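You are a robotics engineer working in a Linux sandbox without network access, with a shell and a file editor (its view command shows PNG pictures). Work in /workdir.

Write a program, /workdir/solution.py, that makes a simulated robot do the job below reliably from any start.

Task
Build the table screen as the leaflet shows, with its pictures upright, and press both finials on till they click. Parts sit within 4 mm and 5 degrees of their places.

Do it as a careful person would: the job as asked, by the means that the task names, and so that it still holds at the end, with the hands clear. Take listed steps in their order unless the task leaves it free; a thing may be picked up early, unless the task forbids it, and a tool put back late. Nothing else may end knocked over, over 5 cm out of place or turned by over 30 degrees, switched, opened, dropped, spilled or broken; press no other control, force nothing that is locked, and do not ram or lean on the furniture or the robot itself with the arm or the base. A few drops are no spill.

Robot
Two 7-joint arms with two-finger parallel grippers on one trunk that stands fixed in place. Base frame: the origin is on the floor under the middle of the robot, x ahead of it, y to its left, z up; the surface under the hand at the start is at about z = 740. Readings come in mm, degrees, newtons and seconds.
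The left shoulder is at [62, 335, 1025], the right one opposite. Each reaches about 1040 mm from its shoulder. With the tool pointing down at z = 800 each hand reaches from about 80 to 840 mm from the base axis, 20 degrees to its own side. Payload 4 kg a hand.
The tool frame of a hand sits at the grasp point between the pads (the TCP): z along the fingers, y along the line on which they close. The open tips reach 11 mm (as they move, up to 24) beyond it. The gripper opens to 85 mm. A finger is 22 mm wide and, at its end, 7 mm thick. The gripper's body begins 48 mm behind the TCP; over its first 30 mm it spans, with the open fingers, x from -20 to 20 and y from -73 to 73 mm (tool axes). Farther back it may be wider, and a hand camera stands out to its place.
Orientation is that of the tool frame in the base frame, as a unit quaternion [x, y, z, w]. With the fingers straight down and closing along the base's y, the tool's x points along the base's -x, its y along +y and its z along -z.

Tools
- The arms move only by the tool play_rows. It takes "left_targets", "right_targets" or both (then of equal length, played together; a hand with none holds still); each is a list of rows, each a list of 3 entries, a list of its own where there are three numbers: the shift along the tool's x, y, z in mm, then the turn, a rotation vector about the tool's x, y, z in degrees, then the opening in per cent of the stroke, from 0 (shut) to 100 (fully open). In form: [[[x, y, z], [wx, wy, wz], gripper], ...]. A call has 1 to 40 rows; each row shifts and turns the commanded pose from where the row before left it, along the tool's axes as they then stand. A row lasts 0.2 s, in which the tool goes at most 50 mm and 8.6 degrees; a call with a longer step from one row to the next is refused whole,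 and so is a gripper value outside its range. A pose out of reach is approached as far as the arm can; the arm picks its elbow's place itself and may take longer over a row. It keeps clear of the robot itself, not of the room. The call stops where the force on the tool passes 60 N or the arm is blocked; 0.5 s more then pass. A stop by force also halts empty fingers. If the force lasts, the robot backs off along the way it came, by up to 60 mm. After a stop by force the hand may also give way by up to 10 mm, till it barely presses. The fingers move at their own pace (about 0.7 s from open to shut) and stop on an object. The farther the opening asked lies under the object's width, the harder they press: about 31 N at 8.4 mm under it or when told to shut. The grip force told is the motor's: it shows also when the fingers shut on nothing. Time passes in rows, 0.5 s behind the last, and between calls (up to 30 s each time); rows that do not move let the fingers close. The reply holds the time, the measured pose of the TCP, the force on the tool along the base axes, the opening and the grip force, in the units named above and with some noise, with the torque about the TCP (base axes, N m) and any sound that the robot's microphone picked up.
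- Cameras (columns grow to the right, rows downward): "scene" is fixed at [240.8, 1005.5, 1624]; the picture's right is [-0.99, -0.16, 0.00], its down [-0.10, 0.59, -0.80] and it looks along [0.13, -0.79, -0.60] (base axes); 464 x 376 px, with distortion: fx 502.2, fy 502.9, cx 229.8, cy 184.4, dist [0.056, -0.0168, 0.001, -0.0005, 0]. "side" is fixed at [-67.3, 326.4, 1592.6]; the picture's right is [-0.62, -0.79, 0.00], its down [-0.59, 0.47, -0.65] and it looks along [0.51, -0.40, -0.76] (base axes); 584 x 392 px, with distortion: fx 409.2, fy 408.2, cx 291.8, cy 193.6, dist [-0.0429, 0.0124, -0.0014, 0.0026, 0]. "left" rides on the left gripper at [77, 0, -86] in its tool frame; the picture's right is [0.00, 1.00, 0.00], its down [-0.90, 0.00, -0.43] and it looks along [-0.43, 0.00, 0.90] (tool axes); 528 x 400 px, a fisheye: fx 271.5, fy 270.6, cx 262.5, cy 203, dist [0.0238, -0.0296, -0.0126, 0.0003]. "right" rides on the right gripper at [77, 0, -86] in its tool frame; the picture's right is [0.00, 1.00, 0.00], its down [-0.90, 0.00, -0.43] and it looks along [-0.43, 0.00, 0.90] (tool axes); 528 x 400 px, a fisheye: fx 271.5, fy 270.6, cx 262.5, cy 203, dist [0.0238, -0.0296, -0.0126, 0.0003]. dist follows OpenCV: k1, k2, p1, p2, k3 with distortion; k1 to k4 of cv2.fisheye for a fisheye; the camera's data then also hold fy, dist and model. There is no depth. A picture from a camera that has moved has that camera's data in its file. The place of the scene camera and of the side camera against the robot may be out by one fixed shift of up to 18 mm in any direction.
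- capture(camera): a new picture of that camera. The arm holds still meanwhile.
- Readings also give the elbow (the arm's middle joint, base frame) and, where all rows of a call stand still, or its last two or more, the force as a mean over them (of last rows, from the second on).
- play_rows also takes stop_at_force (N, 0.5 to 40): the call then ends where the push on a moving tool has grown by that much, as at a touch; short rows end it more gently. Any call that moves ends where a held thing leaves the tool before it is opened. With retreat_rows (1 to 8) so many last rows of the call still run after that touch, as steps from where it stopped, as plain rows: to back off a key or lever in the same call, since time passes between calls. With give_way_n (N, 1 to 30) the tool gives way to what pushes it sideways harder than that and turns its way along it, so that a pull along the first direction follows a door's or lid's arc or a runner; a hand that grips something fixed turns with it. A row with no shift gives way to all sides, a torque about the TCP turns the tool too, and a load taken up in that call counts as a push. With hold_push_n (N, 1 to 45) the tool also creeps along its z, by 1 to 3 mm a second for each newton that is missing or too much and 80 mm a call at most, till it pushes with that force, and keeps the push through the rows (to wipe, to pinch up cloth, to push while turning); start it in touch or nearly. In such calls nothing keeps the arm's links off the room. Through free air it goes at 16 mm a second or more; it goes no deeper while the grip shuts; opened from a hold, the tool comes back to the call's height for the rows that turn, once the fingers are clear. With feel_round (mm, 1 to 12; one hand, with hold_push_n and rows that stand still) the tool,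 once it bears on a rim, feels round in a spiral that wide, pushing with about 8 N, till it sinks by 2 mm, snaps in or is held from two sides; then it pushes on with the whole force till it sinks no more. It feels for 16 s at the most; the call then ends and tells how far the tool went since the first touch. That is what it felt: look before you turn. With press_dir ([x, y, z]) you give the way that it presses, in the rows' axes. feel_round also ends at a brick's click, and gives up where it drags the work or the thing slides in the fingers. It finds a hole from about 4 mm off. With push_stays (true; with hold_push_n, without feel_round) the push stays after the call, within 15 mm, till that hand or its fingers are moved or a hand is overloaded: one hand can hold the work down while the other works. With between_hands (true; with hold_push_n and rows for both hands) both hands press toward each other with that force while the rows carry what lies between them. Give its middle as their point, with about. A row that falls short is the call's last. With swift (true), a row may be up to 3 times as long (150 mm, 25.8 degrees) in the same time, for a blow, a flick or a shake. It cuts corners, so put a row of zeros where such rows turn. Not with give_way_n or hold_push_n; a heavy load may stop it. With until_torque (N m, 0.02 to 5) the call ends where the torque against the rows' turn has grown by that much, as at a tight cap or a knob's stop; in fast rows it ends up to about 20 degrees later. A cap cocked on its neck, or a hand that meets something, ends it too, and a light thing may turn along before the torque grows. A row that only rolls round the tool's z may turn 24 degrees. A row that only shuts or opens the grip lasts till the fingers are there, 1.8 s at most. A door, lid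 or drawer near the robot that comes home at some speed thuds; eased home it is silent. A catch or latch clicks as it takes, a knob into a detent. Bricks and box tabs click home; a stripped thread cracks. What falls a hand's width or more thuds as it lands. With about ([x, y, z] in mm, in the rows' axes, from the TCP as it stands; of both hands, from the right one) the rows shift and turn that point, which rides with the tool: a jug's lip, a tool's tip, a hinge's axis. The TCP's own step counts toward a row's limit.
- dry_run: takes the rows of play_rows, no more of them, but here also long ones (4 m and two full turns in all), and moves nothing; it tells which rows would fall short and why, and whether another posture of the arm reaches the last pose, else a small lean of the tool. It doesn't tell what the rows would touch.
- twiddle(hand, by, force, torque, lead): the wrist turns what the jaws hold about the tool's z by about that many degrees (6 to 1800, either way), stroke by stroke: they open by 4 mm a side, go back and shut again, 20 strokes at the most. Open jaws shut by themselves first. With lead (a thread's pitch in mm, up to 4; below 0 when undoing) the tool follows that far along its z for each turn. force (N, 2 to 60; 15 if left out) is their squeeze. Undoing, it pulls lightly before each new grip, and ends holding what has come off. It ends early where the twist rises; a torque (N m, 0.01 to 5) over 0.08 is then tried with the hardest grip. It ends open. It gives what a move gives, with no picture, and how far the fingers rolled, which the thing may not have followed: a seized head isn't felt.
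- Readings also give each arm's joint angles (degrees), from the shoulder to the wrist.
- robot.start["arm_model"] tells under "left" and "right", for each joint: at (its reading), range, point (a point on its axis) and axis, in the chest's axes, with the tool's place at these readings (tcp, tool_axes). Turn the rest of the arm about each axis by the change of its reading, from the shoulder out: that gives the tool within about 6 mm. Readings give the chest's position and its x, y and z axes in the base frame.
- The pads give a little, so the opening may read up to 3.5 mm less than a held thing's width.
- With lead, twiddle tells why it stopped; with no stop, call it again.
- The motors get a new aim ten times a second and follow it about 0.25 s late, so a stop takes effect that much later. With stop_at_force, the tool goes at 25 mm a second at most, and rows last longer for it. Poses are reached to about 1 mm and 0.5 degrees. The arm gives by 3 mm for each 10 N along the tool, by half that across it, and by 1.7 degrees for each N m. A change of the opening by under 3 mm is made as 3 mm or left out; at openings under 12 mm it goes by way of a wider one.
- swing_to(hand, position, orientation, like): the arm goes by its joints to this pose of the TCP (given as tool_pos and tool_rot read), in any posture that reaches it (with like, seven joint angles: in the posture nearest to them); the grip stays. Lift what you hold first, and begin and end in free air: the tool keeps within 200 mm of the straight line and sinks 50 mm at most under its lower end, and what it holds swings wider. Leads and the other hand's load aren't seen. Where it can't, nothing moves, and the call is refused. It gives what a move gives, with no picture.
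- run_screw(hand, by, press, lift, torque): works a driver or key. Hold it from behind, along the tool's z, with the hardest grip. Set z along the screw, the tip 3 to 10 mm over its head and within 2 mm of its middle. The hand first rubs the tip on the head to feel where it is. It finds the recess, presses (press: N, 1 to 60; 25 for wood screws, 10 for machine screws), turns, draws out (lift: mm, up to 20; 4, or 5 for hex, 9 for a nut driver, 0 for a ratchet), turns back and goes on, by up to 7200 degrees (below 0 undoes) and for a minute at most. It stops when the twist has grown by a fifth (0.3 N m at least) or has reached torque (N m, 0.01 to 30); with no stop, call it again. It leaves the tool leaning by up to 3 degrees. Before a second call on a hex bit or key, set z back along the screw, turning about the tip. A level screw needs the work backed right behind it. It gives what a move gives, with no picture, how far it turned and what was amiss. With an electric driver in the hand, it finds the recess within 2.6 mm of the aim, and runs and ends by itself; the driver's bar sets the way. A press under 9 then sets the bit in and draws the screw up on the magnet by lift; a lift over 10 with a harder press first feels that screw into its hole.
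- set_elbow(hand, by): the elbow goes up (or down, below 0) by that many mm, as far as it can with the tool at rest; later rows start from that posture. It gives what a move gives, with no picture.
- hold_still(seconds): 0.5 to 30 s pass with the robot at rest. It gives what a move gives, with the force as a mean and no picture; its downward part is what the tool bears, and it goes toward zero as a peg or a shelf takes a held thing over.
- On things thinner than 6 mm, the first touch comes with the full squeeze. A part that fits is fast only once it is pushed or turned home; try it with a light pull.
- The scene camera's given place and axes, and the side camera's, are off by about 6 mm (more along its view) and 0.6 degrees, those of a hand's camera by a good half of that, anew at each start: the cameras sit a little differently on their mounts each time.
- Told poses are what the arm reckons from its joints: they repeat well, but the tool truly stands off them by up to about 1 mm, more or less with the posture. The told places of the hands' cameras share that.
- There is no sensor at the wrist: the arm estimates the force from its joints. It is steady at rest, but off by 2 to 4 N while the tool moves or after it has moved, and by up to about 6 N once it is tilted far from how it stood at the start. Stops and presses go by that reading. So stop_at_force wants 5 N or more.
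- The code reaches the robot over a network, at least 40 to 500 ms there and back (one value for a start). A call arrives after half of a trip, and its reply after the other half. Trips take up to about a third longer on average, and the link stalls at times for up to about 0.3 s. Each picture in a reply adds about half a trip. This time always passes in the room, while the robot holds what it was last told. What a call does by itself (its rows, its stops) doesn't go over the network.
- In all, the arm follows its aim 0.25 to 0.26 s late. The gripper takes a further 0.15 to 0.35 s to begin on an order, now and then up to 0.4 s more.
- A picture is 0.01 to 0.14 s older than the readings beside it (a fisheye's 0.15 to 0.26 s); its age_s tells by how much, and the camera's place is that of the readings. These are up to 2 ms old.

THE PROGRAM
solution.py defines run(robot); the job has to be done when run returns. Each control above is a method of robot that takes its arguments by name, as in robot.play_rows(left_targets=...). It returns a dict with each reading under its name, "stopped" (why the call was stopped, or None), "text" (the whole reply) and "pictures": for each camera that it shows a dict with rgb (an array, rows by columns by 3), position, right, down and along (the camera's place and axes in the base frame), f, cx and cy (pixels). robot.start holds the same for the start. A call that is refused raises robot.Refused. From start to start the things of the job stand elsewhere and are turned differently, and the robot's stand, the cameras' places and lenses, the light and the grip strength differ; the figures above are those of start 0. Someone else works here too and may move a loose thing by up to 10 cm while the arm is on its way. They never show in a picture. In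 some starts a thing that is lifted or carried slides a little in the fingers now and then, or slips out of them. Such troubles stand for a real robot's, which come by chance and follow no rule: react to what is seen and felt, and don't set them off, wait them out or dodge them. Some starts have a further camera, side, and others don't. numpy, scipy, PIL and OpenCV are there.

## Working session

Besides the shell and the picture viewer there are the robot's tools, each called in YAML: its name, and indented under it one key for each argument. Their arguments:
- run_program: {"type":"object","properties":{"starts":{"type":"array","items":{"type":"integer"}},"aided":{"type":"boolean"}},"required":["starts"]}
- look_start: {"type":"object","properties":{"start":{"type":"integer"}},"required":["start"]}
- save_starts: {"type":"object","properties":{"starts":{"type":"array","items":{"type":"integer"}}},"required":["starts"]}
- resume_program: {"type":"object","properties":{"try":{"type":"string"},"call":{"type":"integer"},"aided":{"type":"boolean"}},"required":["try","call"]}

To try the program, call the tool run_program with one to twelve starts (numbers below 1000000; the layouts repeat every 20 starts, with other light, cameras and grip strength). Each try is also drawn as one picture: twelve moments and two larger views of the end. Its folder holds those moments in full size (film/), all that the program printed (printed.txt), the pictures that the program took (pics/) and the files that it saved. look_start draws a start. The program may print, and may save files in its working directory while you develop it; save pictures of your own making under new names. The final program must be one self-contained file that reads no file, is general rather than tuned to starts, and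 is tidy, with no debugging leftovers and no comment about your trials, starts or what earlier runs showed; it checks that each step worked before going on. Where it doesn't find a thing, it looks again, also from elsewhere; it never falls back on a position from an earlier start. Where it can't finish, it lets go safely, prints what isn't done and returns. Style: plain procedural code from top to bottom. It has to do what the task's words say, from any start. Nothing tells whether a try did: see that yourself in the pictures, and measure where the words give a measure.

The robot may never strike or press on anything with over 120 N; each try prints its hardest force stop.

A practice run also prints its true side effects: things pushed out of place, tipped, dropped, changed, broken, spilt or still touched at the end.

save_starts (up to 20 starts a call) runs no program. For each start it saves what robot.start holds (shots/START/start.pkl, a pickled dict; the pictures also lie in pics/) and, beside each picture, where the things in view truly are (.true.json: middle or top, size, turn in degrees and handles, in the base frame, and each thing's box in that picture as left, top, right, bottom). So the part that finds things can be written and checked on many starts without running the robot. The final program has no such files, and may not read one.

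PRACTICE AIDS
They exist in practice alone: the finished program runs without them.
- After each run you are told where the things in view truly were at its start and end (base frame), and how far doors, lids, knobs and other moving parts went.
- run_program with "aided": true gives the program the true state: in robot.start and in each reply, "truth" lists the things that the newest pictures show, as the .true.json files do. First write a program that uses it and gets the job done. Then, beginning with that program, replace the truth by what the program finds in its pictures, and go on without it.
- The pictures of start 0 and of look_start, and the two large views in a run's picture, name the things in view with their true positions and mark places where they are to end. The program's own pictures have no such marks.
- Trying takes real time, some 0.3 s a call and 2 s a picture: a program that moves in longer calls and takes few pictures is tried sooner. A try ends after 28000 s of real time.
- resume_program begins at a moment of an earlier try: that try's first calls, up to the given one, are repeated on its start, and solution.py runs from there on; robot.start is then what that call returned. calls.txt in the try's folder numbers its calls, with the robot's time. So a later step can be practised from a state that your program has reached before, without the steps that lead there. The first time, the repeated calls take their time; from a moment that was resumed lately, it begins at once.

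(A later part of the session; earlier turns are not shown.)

View /workdir/v/a.png

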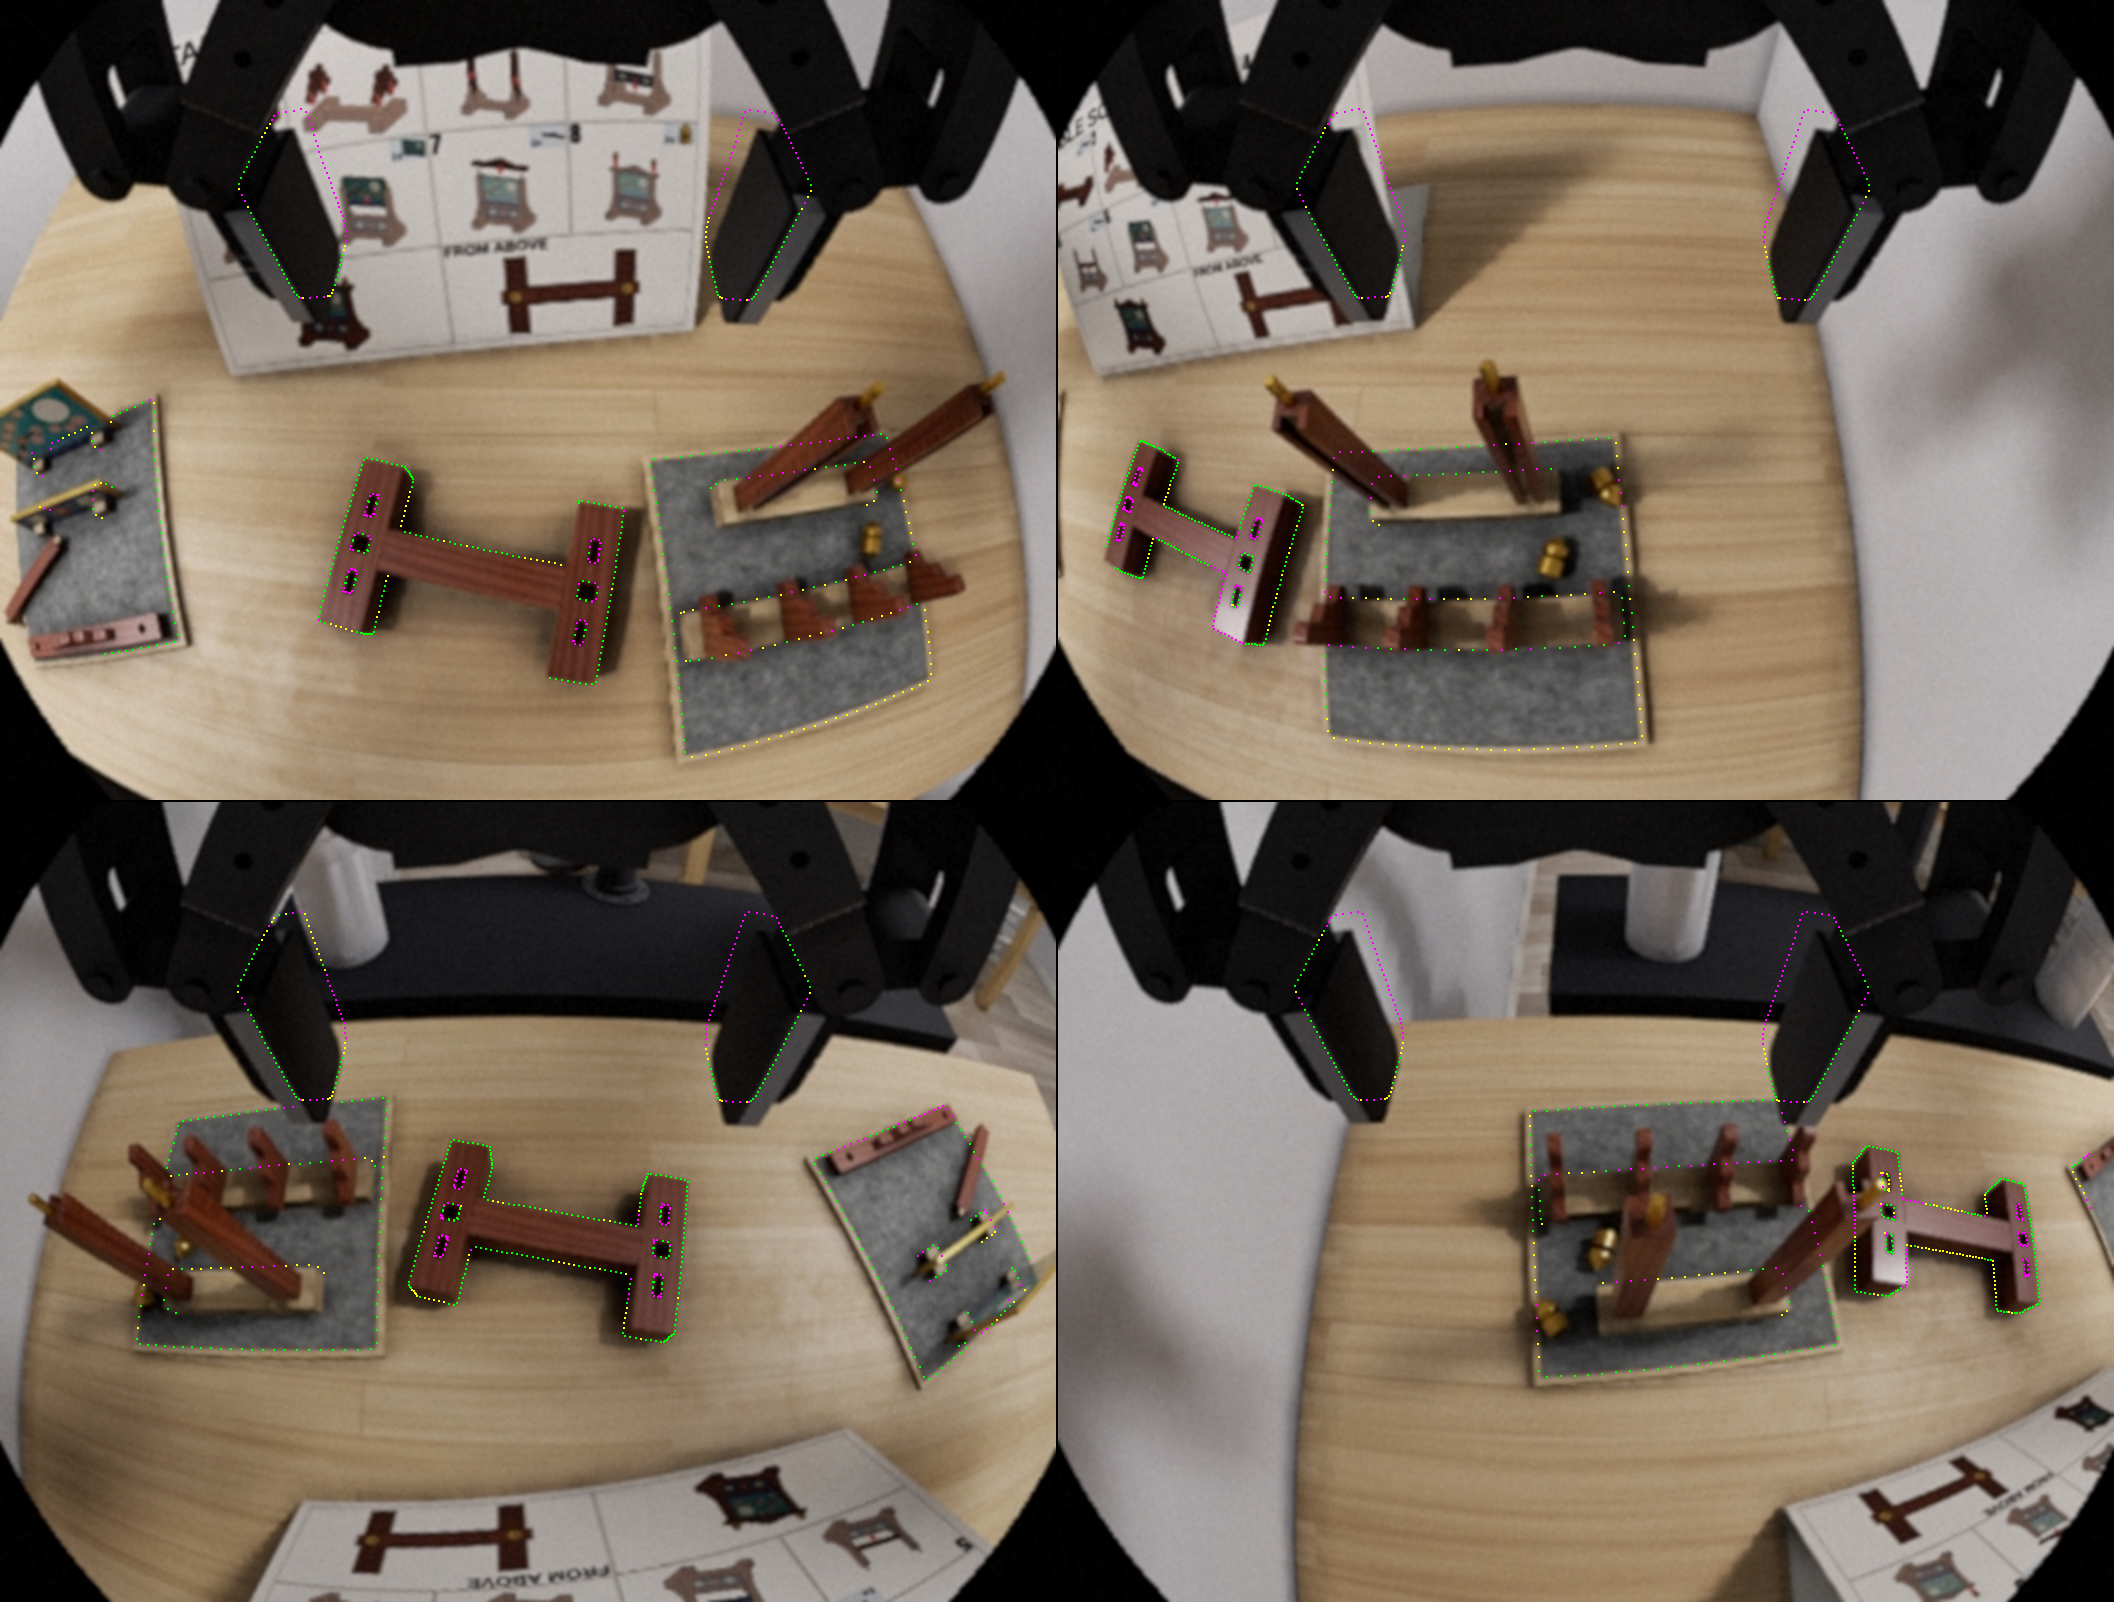

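```bash
cd /workdir && cp -r src /tmp/src_018 && cat > /tmp/e1.py <<'E'
exec(open('/workdir/tools/ed.py').read())
sub(D,'''def calibrate(views):
    """Finds how each camera truly sits on its hand, from the fingertips and from things seen from several sides."""
    marks = [item for item in scene if item["kind"] in ("base", *RACKS)]
    tips = [{"shape": fingertip_shape(view["width"]), "pose": view["gripper"]["pose"], "view": view} for view in views]
''','''def fingertips(views):
    return [{"shape": fingertip_shape(view["width"]), "pose": view["gripper"]["pose"], "view": view} for view in views]


def find_fingertips(views):
    """A first idea of how a camera sits on its hand: the shift with which the fingertips fit its pictures best."""
    tips, results = fingertips(views), []
    for x, y in product((0, 4, -4), (0, 3, -3, 6, -6)):
        for view in views:
            view["pose"] = view["told"] @ shift(x, y)
        shares = fit(views, tips, [], [(views, None, [4, 4, 4, 0, 0, 0])], ((7, 5, 3, 2),))
        results.append((np.mean(shares), inverse(views[0]["told"]) @ views[0]["pose"]))
    arm = arms[views[0]["hand"]]
    arm["lens"] = max(results, key=lambda result: result[0])[1]
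    arm["fingers"] = inverse(views[0]["told"] @ arm["lens"]) @ tips[0]["pose"]
    for view in views:
        corrected(view)


def calibrate(views):
    """Finds how each camera truly sits on its hand, from the fingertips and from things seen from several sides."""
    marks, tips = [item for item in scene if item["kind"] in ("base", *RACKS)], fingertips(views)
''')
sub(D,'''    if first_time:
        scene.extend(thing("base", pose)''','''    if first_time:
        for hand in HANDS:
            find_fingertips([view for view in views if view["hand"] == hand])
        scene.extend(thing("base", pose)''')
E
python3 /tmp/e1.py; cat > /tmp/q4.py <<'E'
import sys; sys.path.insert(0,'tools')
from calib import *
from multiprocessing import Pool
def one(run):
    m=module(); R,V=survey_views(m,run); fit=m.fit; keep={}
    def fit2(views,items,*a):
        r=fit(views,items,*a)
        if any('view' in i for i in items): keep['s']=r[-8:]
        return r
    m.fit=fit2; m.find_loose=lambda *a:None; t=time.time(); m.recognise(V); t=time.time()-t
    old=[x for x in R.S if x[0]=='fit_part'][0][3][1]
    R.truth=sum((v['truth'] or [] for v in V),[])
    return run,round(t,1),np.round([np.mean(keep['s'][:4]),np.mean(keep['s'][4:])],2),*[m.step_between(np.eye(4),m.arms[h]['lens']).round(1) for h in m.HANDS],'chg',[round(m.gap(old[h]['lens'],m.arms[h]['lens'])[0],1) for h in m.HANDS]
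np.set_printoptions(legacy='1.25')
for o in Pool(2).imap(one,sys.argv[1:]): print(*o)
E
OMP_NUM_THREADS=1 python3 /tmp/q4.py $(cd runs; ls -d 012* 017* 018*)
```

```text
012_start0 7.4 [0.61 0.53] [ 0.8  1.5 -1.5 -0.4  0.1  0.3] [-2.5  0.4  1.5 -0.3 -0.5  0.1] chg [0.0, 0.0]
012_start1 7.0 [0.58 0.54] [ 1.1  1.5 -1.5  0.1 -0.1 -0.2] [ 1.5  0.2 -3.  -0.2 -0.6 -0.1] chg [0.0, 0.0]
012_start10 7.2 [0.6  0.59] [ 1.7  2.3 -0.9 -0.2  0.2  0. ] [-0.9  5.4  5.3  0.   0.1 -0.4] chg [0.1, 7.4]
012_start12 7.1 [0.57 0.47] [ 2.6  1.1  2.5 -0.  -0.1 -0. ] [  0.4   2.9 -10.7  -0.1   0.3   0.5] chg [0.0, 0.0]
012_start13 6.9 [0.59 0.54] [ 0.6 -0.7 -3.7 -0.1 -0.2  0.2] [ 0.4  6.4  1.1  0.1 -0.1 -0.1] chg [0.1, 0.1]
012_start17 7.0 [0.57 0.54] [ 2.3  1.8  0.9  0.1  0.2 -0.1] [ 2.8 -2.4  3.9 -0.1 -0.5 -0.1] chg [0.0, 0.0]
012_start19 6.6 [0.51 0.51] [ 2.3  4.7 -4.7  0.  -0.2  0.3] [-0.3  0.7 -7.2  0.2  0.2  0.4] chg [0.0, 0.0]
012_start4 6.7 [0.62 0.55] [-0.4  1.7  5.2  0.1  0.2 -0.3] [ 2.2  3.  -2.7 -0.1 -0.   0.5] chg [0.0, 0.0]
012_start5 6.9 [0.6  0.52] [-1.6  0.  -0.6  0.2 -0.2 -0.1] [-1.9  2.5 -4.8 -0.   0.2  0.3] chg [0.0, 0.0]
012_start6 6.9 [0.59 0.55] [-1.3  1.3 -2.  -0.2 -0.2  0.2] [ 1.   2.4 -5.8 -0.1  0.1  0.2] chg [0.0, 0.0]
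012_start7 6.8 [0.56 0.55] [-1.3 -1.5 -2.  -0.2  0.5 -0.4] [ 1.  -0.3 -1.9  0.   0.4  0. ] chg [0.0, 0.0]
012_start8 6.9 [0.51 0.34] [ 3.6  3.  -7.9  0.1  0.3 -0. ] [-5.5 -6.1  3.6 -0.3 -0.  -0.5] chg [0.7, 4.9]
017_start1 6.6 [0.58 0.54] [ 0.9  1.5 -1.5  0.1 -0.  -0.2] [ 1.5  0.2 -3.  -0.2 -0.6 -0. ] chg [0.0, 0.0]
017_start12 6.9 [0.58 0.48] [ 2.6  1.2  2.4 -0.  -0.1 -0. ] [  0.4   2.9 -10.7  -0.1   0.3   0.5] chg [0.0, 0.0]
017_start19 6.6 [0.52 0.51] [ 2.3  4.7 -4.7  0.  -0.2  0.3] [-0.4  0.6 -7.2  0.2  0.2  0.4] chg [0.0, 0.0]
017_start4 6.8 [0.62 0.55] [-0.5  1.6  5.2  0.1  0.2 -0.3] [ 2.2  3.  -2.7 -0.1 -0.   0.5] chg [0.0, 0.0]
017_start5 6.7 [0.6  0.52] [-1.6  0.1 -0.6  0.2 -0.2 -0.1] [-1.8  2.5 -4.8 -0.   0.2  0.3] chg [0.0, 0.0]
017_start6 6.8 [0.59 0.55] [-1.4  1.3 -2.  -0.2 -0.2  0.2] [ 1.   2.4 -5.8 -0.2  0.1  0.2] chg [0.0, 0.0]
018_start1 6.6 [0.58 0.54] [ 1.1  1.5 -1.6  0.1 -0.1 -0.2] [ 1.5  0.2 -3.  -0.2 -0.6 -0.1] chg [0.0, 0.0]
018_start10 7.0 [0.59 0.59] [ 1.7  2.3 -0.9 -0.2  0.1  0.1] [-1.   5.5  5.4  0.   0.1 -0.4] chg [0.1, 7.4]
018_start13 6.8 [0.59 0.54] [ 0.6 -0.7 -3.7 -0.1 -0.2  0.2] [ 0.5  6.4  1.1  0.1 -0.1 -0.1] chg [0.1, 0.2]
018_start17 6.7 [0.56 0.55] [ 2.2  1.8  0.9  0.1  0.2 -0.1] [ 2.7 -2.4  3.9 -0.1 -0.5 -0.2] chg [0.0, 0.0]
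018_start3 6.8 [0.56 0.49] [-0.1  2.2 -1.3  0.1  0.3 -0.3] [-1.6 -2.2 -1.6  0.2 -0.   0. ] chg [0.0, 0.0]
018_start4 6.6 [0.62 0.55] [-0.5  1.6  5.2  0.1  0.2 -0.3] [ 2.2  3.  -2.7 -0.1 -0.   0.5] chg [0.0, 0.0]
018_start5 6.9 [0.6  0.52] [-1.6  0.  -0.5  0.2 -0.2 -0.1] [-1.9  2.5 -4.8 -0.   0.2  0.3] chg [0.0, 0.0]
018_start6 6.7 [0.59 0.55] [-1.4  1.4 -2.  -0.1 -0.2  0.2] [ 1.   2.4 -5.7 -0.2  0.   0.2] chg [0.0, 0.0]
```

```bash
cd /workdir && python3 tools/calib.py 012_start8; python3 - <<'E'
from PIL import Image
im=Image.open('/workdir/v/a.png'); im.crop((0,0,im.width,400)).save('/workdir/v/b.png')
E
ls shots | head -30
```

```text
012_start8
  shares [0.24 0.24 0.21 0.19]
  shares [0.57 0.53 0.43 0.5 ]
  shares [0.26 0.25 0.23 0.21]
  shares [0.24 0.19 0.18 0.25]
  shares [0.26 0.25 0.22 0.21]
  shares [0.56 0.53 0.44 0.51]
  shares [0.56 0.53 0.44 0.51]
  shares [0.57 0.53 0.44 0.52]
  shares [0.56 0.53 0.44 0.51]
  shares [0.36 0.33 0.36 0.36]
  shares [0.13 0.16 0.16 0.17]
  shares [0.14 0.15 0.16 0.17]
  shares [0.22 0.25 0.22 0.2 ]
  shares [0.18 0.18 0.14 0.17]
  shares [0.12 0.14 0.09 0.05]
  shares [0.37 0.37 0.21 0.21]
  shares [0.19 0.17 0.07 0.15]
  shares [0.38 0.38 0.23 0.21]
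  shares [0.17 0.17 0.08 0.14]
  shares [0.36 0.39 0.26 0.24]
  shares [0.21 0.23 0.2  0.17]
  shares [0.11 0.1  0.14 0.12]
  shares [0.21 0.23 0.2  0.17]
  shares [0.21 0.18 0.1  0.13]
  shares [0.2  0.23 0.2  0.17]
  shares [0.33 0.33 0.09 0.19]
  shares [0.24 0.26 0.1  0.11]
  shares [0.41 0.39 0.27 0.41]
  shares [0.07 0.09 0.07 0.06]
  shares [0.36 0.37 0.37 0.33]
  shares [0.73 0.56 0.53 0.44 0.51 0.34 0.36 0.27 0.37]
   left lens [ 3.8   2.89 -7.63  0.12  0.24  0.01] tips [-0.02 -0.03 -0.15  0.    0.   -0.  ]
   right lens [-5.84 -6.52  3.29 -0.43  0.03 -0.51] tips [-0.26  0.12  0.22  0.   -0.   -0.  ]
  shares [0.73 0.73 0.68 0.56 0.52 0.45 0.5  0.34 0.35 0.27 0.39]
   left lens [ 3.65  3.02 -7.93  0.15  0.29 -0.03] tips [ 0.01 -0.06 -0.4   0.    0.   -0.  ]
   right lens [-5.51 -6.14  3.56 -0.33 -0.02 -0.48] tips [-0.59  0.33  0.49  0.   -0.   -0.  ]
   base [ 0.23 -0.66  0.52]
   leaflet [ 5.33 -0.61 -0.5 ]
   post board [ 0.32 -1.36 -0.  ]
   panel board [ 0.03 -0.14  0.5 ]
0
1
10
11
12
13
14
15
16
17
18
19
2
3
4
5
6
7
8
9
```

View /workdir/v/b.png

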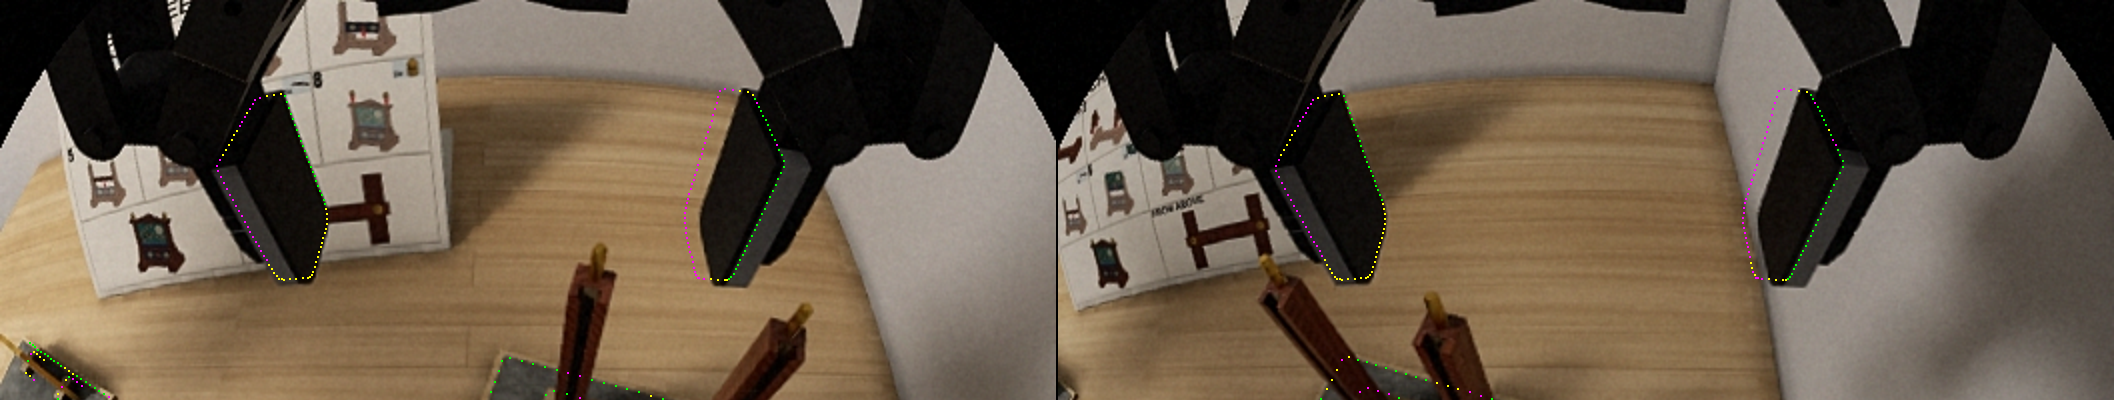

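```bash
cd /workdir && cat > /tmp/e2.py <<'E'
exec(open('/workdir/tools/ed.py').read())
cut(D,'def find_fingertips(views):','def calibrate(views):','''def find_fingertips(views):
    """A first idea of how a camera sits on its hand: the shift at which the dark fingertips stand out best."""
    view, arm = views[0], arms[views[0]["hand"]]
    edges = outline(view, fingertips(views)[0], [])
    brightness = np.max([one["looks"][..., 0] for one in views], axis=0)
    shifts = np.array(list(product(range(-14, 15), range(-14, 15), range(-20, 21, 2))), float)
    first, second = (sample(brightness, to_pixels(view, carry(arm["fingers"], edges["points"] + side * edges["sideways"])
                                                  - shifts[:, None])) for side in (-0.7, 0.7))
    arm["lens"] = shift(*shifts[np.clip((second - first) * edges["change"][:, 0], -3, 3).sum(1).argmax()])
    arm["fingers"] = inverse(arm["lens"]) @ arm["fingers"]
    for view in views:
        corrected(view)


''')
E
python3 /tmp/e2.py; grep -n "def calibrate" src/d_finding.py; OMP_NUM_THREADS=1 python3 /tmp/q4.py $(cd runs; ls -d 012* 018*3)
```

```text
181:def calibrate(views):
012_start0 7.2 [0.61 0.53] [ 0.8  1.5 -1.5 -0.4  0.1  0.3] [-2.5  0.4  1.5 -0.3 -0.5  0.1] chg [0.0, 0.0]
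012_start1 7.0 [0.58 0.54] [ 1.1  1.5 -1.5  0.1 -0.1 -0.2] [ 1.5  0.2 -3.  -0.2 -0.6 -0.1] chg [0.0, 0.0]
012_start10 7.1 [0.6  0.59] [ 1.7  2.3 -0.9 -0.2  0.2  0. ] [-0.9  5.5  5.3  0.   0.1 -0.4] chg [0.1, 7.4]
012_start12 6.9 [0.57 0.47] [ 2.5  1.1  2.5 -0.  -0.1 -0. ] [  0.4   2.9 -10.7  -0.1   0.3   0.5] chg [0.0, 0.0]
012_start13 6.9 [0.59 0.54] [ 0.6 -0.7 -3.7 -0.  -0.2  0.2] [ 0.4  6.4  1.1  0.1 -0.1 -0.1] chg [0.1, 0.1]
012_start17 7.0 [0.57 0.54] [ 2.3  1.8  0.9  0.1  0.2 -0.1] [ 2.8 -2.4  3.9 -0.1 -0.5 -0.1] chg [0.0, 0.0]
012_start19 6.9 [0.51 0.51] [ 2.3  4.7 -4.7  0.  -0.2  0.3] [-0.4  0.7 -7.2  0.2  0.2  0.4] chg [0.0, 0.0]
012_start4 6.8 [0.62 0.54] [-0.4  1.7  5.2  0.1  0.2 -0.3] [ 2.2  3.1 -2.7 -0.1 -0.   0.5] chg [0.0, 0.0]
012_start5 7.2 [0.6  0.52] [-1.6  0.  -0.6  0.2 -0.2 -0.1] [-1.9  2.5 -4.8 -0.   0.2  0.3] chg [0.0, 0.0]
012_start6 7.2 [0.59 0.55] [-1.3  1.3 -2.  -0.2 -0.2  0.2] [ 1.   2.4 -5.8 -0.1  0.1  0.2] chg [0.0, 0.0]
012_start7 6.2 [0.56 0.55] [-1.3 -1.5 -2.  -0.2  0.5 -0.4] [ 1.  -0.3 -1.9  0.   0.4  0. ] chg [0.0, 0.0]
012_start8 6.2 [0.51 0.52] [ 3.6  2.9 -7.2  0.2  0.3 -0. ] [-3.2 -2.9  6.4  0.2 -0.3 -0.6] chg [0.0, 0.0]
018_start13 5.8 [0.59 0.54] [ 0.6 -0.7 -3.7 -0.1 -0.2  0.2] [ 0.5  6.4  1.2  0.1 -0.1 -0.1] chg [0.1, 0.2]
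018_start3 5.8 [0.56 0.49] [-0.1  2.2 -1.4  0.1  0.3 -0.3] [-1.6 -2.2 -1.6  0.2 -0.   0. ] chg [0.0, 0.0]
```

save_starts:
  starts: [100,101,102,103,104,105,106,107,108,109,110,111,112,113,114,115,116,117,118,119]

```text
shots/100: start.pkl, pics/000_scene.true.json, pics/000_right.true.json, pics/000_left.true.json, pics/000_side.true.json
shots/101: start.pkl, pics/000_scene.true.json, pics/000_right.true.json, pics/000_left.true.json, pics/000_side.true.json
shots/102: start.pkl, pics/000_scene.true.json, pics/000_right.true.json, pics/000_left.true.json, pics/000_side.true.json
shots/103: start.pkl, pics/000_scene.true.json, pics/000_right.true.json, pics/000_left.true.json, pics/000_side.true.json
shots/104: start.pkl, pics/000_scene.true.json, pics/000_right.true.json, pics/000_left.true.json, pics/000_side.true.json
shots/105: start.pkl, pics/000_scene.true.json, pics/000_right.true.json, pics/000_left.true.json, pics/000_side.true.json
shots/106: start.pkl, pics/000_scene.true.json, pics/000_right.true.json, pics/000_left.true.json, pics/000_side.true.json
shots/107: start.pkl, pics/000_scene.true.json, pics/000_right.true.json, pics/000_left.true.json, pics/000_side.true.json
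shots/108: start.pkl, pics/000_scene.true.json, pics/000_right.true.json, pics/000_left.true.json, pics/000_side.true.json
shots/109: start.pkl, pics/000_scene.true.json, pics/000_right.true.json, pics/000_left.true.json, pics/000_side.true.json
shots/110: start.pkl, pics/000_scene.true.json, pics/000_right.true.json, pics/000_left.true.json, pics/000_side.true.json
shots/111: start.pkl, pics/000_scene.true.json, pics/000_right.true.json, pics/000_left.true.json, pics/000_side.true.json
shots/112: start.pkl, pics/000_scene.true.json, pics/000_right.true.json, pics/000_left.true.json, pics/000_side.true.json
shots/113: start.pkl, pics/000_scene.true.json, pics/000_right.true.json, pics/000_left.true.json, pics/000_side.true.json
shots/114: start.pkl, pics/000_scene.true.json, pics/000_right.true.json, pics/000_left.true.json, pics/000_side.true.json
shots/115: start.pkl, pics/000_scene.true.json, pics/000_right.true.json, pics/000_left.true.json, pics/000_side.true.json
shots/116: start.pkl, pics/000_scene.true.json, pics/000_right.true.json, pics/000_left.true.json, pics/000_side.true.json
shots/117: start.pkl, pics/000_scene.true.json, pics/000_right.true.json, pics/000_left.true.json, pics/000_side.true.json
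shots/118: start.pkl, pics/000_scene.true.json, pics/000_right.true.json, pics/000_left.true.json, pics/000_side.true.json
shots/119: start.pkl, pics/000_scene.true.json, pics/000_right.true.json, pics/000_left.true.json, pics/000_side.true.json
```

```bash
cd /workdir && cat > /tmp/q5.py <<'E'
import sys; sys.path.insert(0,'tools')
from dbg import *
np.set_printoptions(legacy='1.25')
m=module(); ims=[]
for s in range(100,120):
    st=pickle.load(open(f'shots/{s}/start.pkl','rb')); m.arms.clear(); m.set_up_arms(st); o=[]
    VV=[]
    for h in m.HANDS:
        v=m.make_view(st['pictures'][h],h,m.where(h),m.arms[h]['width']); m.learn_table_looks(v); m.find_fingertips([v]); l=m.arms[h]['lens'][:3,3].copy()
        sh=m.fit([v],m.fingertips([v]),[],[([v],None,[4,4,4,.3,.3,.3])],((4,3,2),)); o+=[l,round(sh[0],2),m.step_between(v['told'],v['pose'])[:3].round(1)]
        VV.append(v)
    print(s,*o,'wall',m.find_wall(VV[1])['pose'][1,3], 'f',round(st['pictures']['right']['f']), round(VV[1]['rgb'].mean()))
    ims.append(Image.fromarray(st['pictures']['right']['rgb']).rotate(180).resize((352,267)))
pack(ims,width=1780)
E
python3 /tmp/q5.py
```

```text
100 [ 3. -2.  0.] 0.4 [ 2.2 -2.2 -0.7] [-2.  5.  4.] 0.58 [-2.5  3.  -0.4] wall -596.0 f 272 79
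101 [1. 6. 2.] 0.64 [1.2 3.7 1.4] [  4.  -2. -12.] 0.43 [  3.7  -2.2 -11.9] wall -600.0 f 272 95
102 [3. 4. 6.] 0.57 [3.1 2.7 4.3] [-2.  0. -8.] 0.41 [-1.9 -0.4 -8. ] wall -648.0 f 272 89
103 [-2.  7.  0.] 0.59 [-2.4  5.3 -3.2] [2. 2. 4.] 0.6 [ 2.  -0.4  1.7] wall -648.0 f 272 96
104 [-2. -1.  0.] 0.6 [-2.2 -2.1 -2.6] [2. 5. 0.] 0.56 [ 1.9  3.4 -3.6] wall -592.0 f 272 100
105 [-3. -1. -8.] 0.41 [-3.2 -1.4 -8.2] [2. 4. 4.] 0.48 [1.8 1.9 0.8] wall -644.0 f 272 95
106 [ 0.  2. -6.] 0.57 [-0.   0.5 -8.5] [-3.  3.  6.] 0.63 [-3.1  1.9  4.4] wall -596.0 f 272 95
107 [ 1. -4. -8.] 0.41 [ 1.1 -3.4 -8.5] [-1. -1. -4.] 0.41 [-1.5 -0.8 -4.9] wall -652.0 f 272 110
108 [-1.  2. -6.] 0.6 [-0.6  1.2 -7.8] [ 1.  0. -2.] 0.61 [ 1.4 -2.3 -4.1] wall -496.0 f 272 108
109 [1. 3. 4.] 0.62 [1.6 0.8 2. ] [-5.  2.  0.] 0.61 [-5.3  0.7 -3.3] wall -592.0 f 272 98
110 [ 4.  1. -6.] 0.59 [ 3.8 -0.2 -9. ] [-1.  2.  4.] 0.58 [-0.7  0.5 -0.1] wall -648.0 f 272 85
111 [2. 1. 4.] 0.64 [ 2.1 -1.2  2.1] [ 7. -1. -6.] 0.44 [ 7.  -1.  -5.6] wall -600.0 f 272 94
112 [-1.  5. 10.] 0.59 [-2.   3.4  6.9] [0. 3. 2.] 0.59 [-0.2  0.9  0. ] wall -644.0 f 272 94
113 [0. 4. 8.] 0.67 [-0.3  2.4  7.2] [-6. -5. -6.] 0.42 [-5.8 -4.9 -6.4] wall -596.0 f 272 109
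114 [1. 4. 4.] 0.64 [1.  2.6 0.8] [ 5. -4. -6.] 0.41 [ 4.7 -3.4 -6.5] wall -604.0 f 272 116
115 [-2.  1.  0.] 0.61 [-2.5  1.1 -0.4] [1. 6. 0.] 0.6 [ 0.9  4.6 -3.8] wall -600.0 f 272 82
116 [3. 0. 6.] 0.59 [ 2.4 -1.5  3.3] [-1. -1.  4.] 0.6 [-0.8 -3.3  1.6] wall -648.0 f 272 95
117 [ -2.   1. -12.] 0.44 [ -1.7   1.  -13. ] [-5. -3. -8.] 0.38 [-4.7 -3.1 -8.2] wall -544.0 f 272 75
118 [-1.  4.  2.] 0.63 [-1.9  2.  -1.2] [ -5.   0. -12.] 0.38 [ -4.6  -0.2 -12.4] wall -600.0 f 272 83
119 [ 1. -1. -6.] 0.61 [ 0.4 -1.5 -7.4] [1. 0. 2.] 0.6 [ 0.9 -1.3 -1.6] wall -696.0 f 272 92
```

View /workdir/v/a.png

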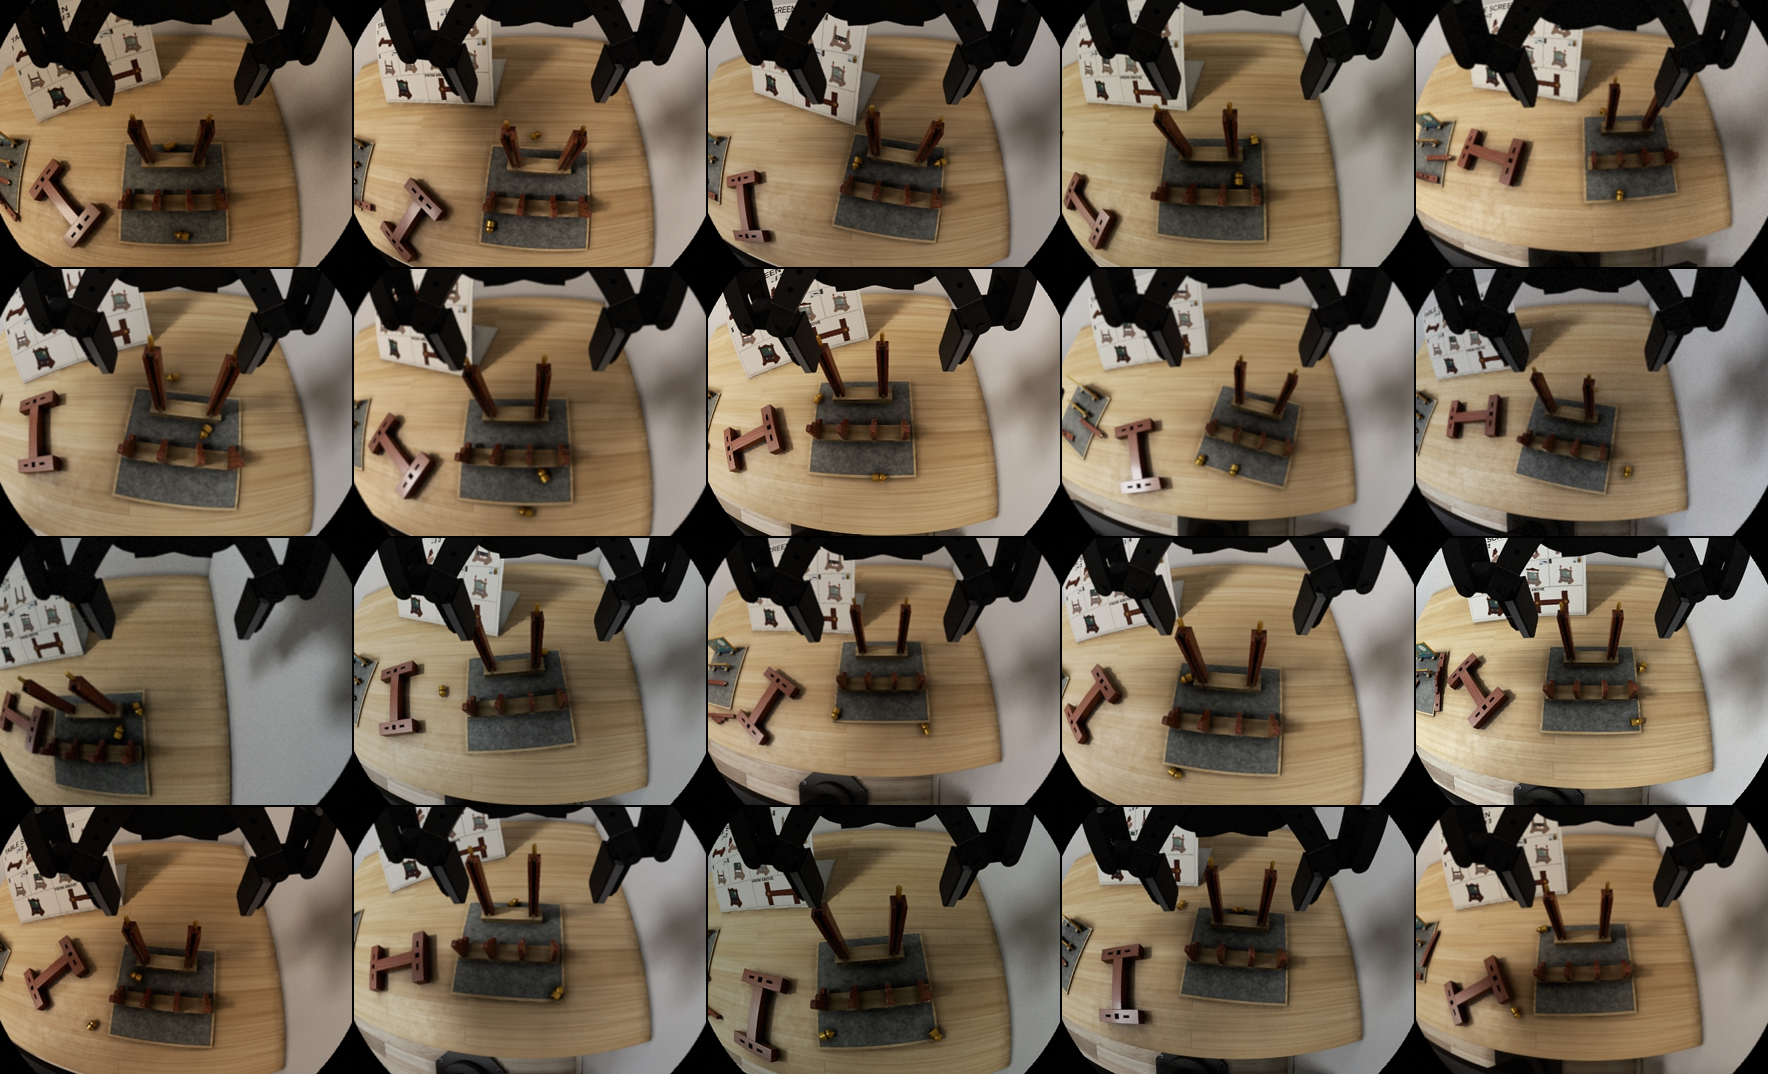

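```bash
cd /workdir && cat > /tmp/q6.py <<'E'
import sys; sys.path.insert(0,'tools')
from dbg import *
np.set_printoptions(legacy='1.25')
m=module(); ims=[]
for s in (101,113,112,116):
    st=pickle.load(open(f'shots/{s}/start.pkl','rb')); m.arms.clear(); m.set_up_arms(st); h='right'
    v=m.make_view(st['pictures'][h],h,m.where(h),m.arms[h]['width']); m.find_fingertips([v]); T=m.fingertips([v])
    sh=m.fit([v],T,[],[([v],None,[4,4,4,.3,.3,.3])],((4,3,2),)); print(s,sh,m.step_between(v['told'],v['pose']),m.arms[h]['width'])
    ims.append(draw(m,v,T,[],5,crop=True,gain=1.8,margin=12))
pack(ims,width=1780)
E
python3 /tmp/q6.py
```

```text
101 [0.4287098710380849] [  3.74  -2.17 -11.86  -0.07  -0.07  -0.22] 85.3
113 [0.4166666666666667] [-5.77 -4.86 -6.43 -0.04  0.17  0.32] 85.2
112 [0.5919930663252815] [-0.18  0.93  0.01 -0.12  0.08  0.18] 85.3
116 [0.6047905580332829] [-0.76 -3.32  1.63 -0.08  0.1   0.18] 85.3
```

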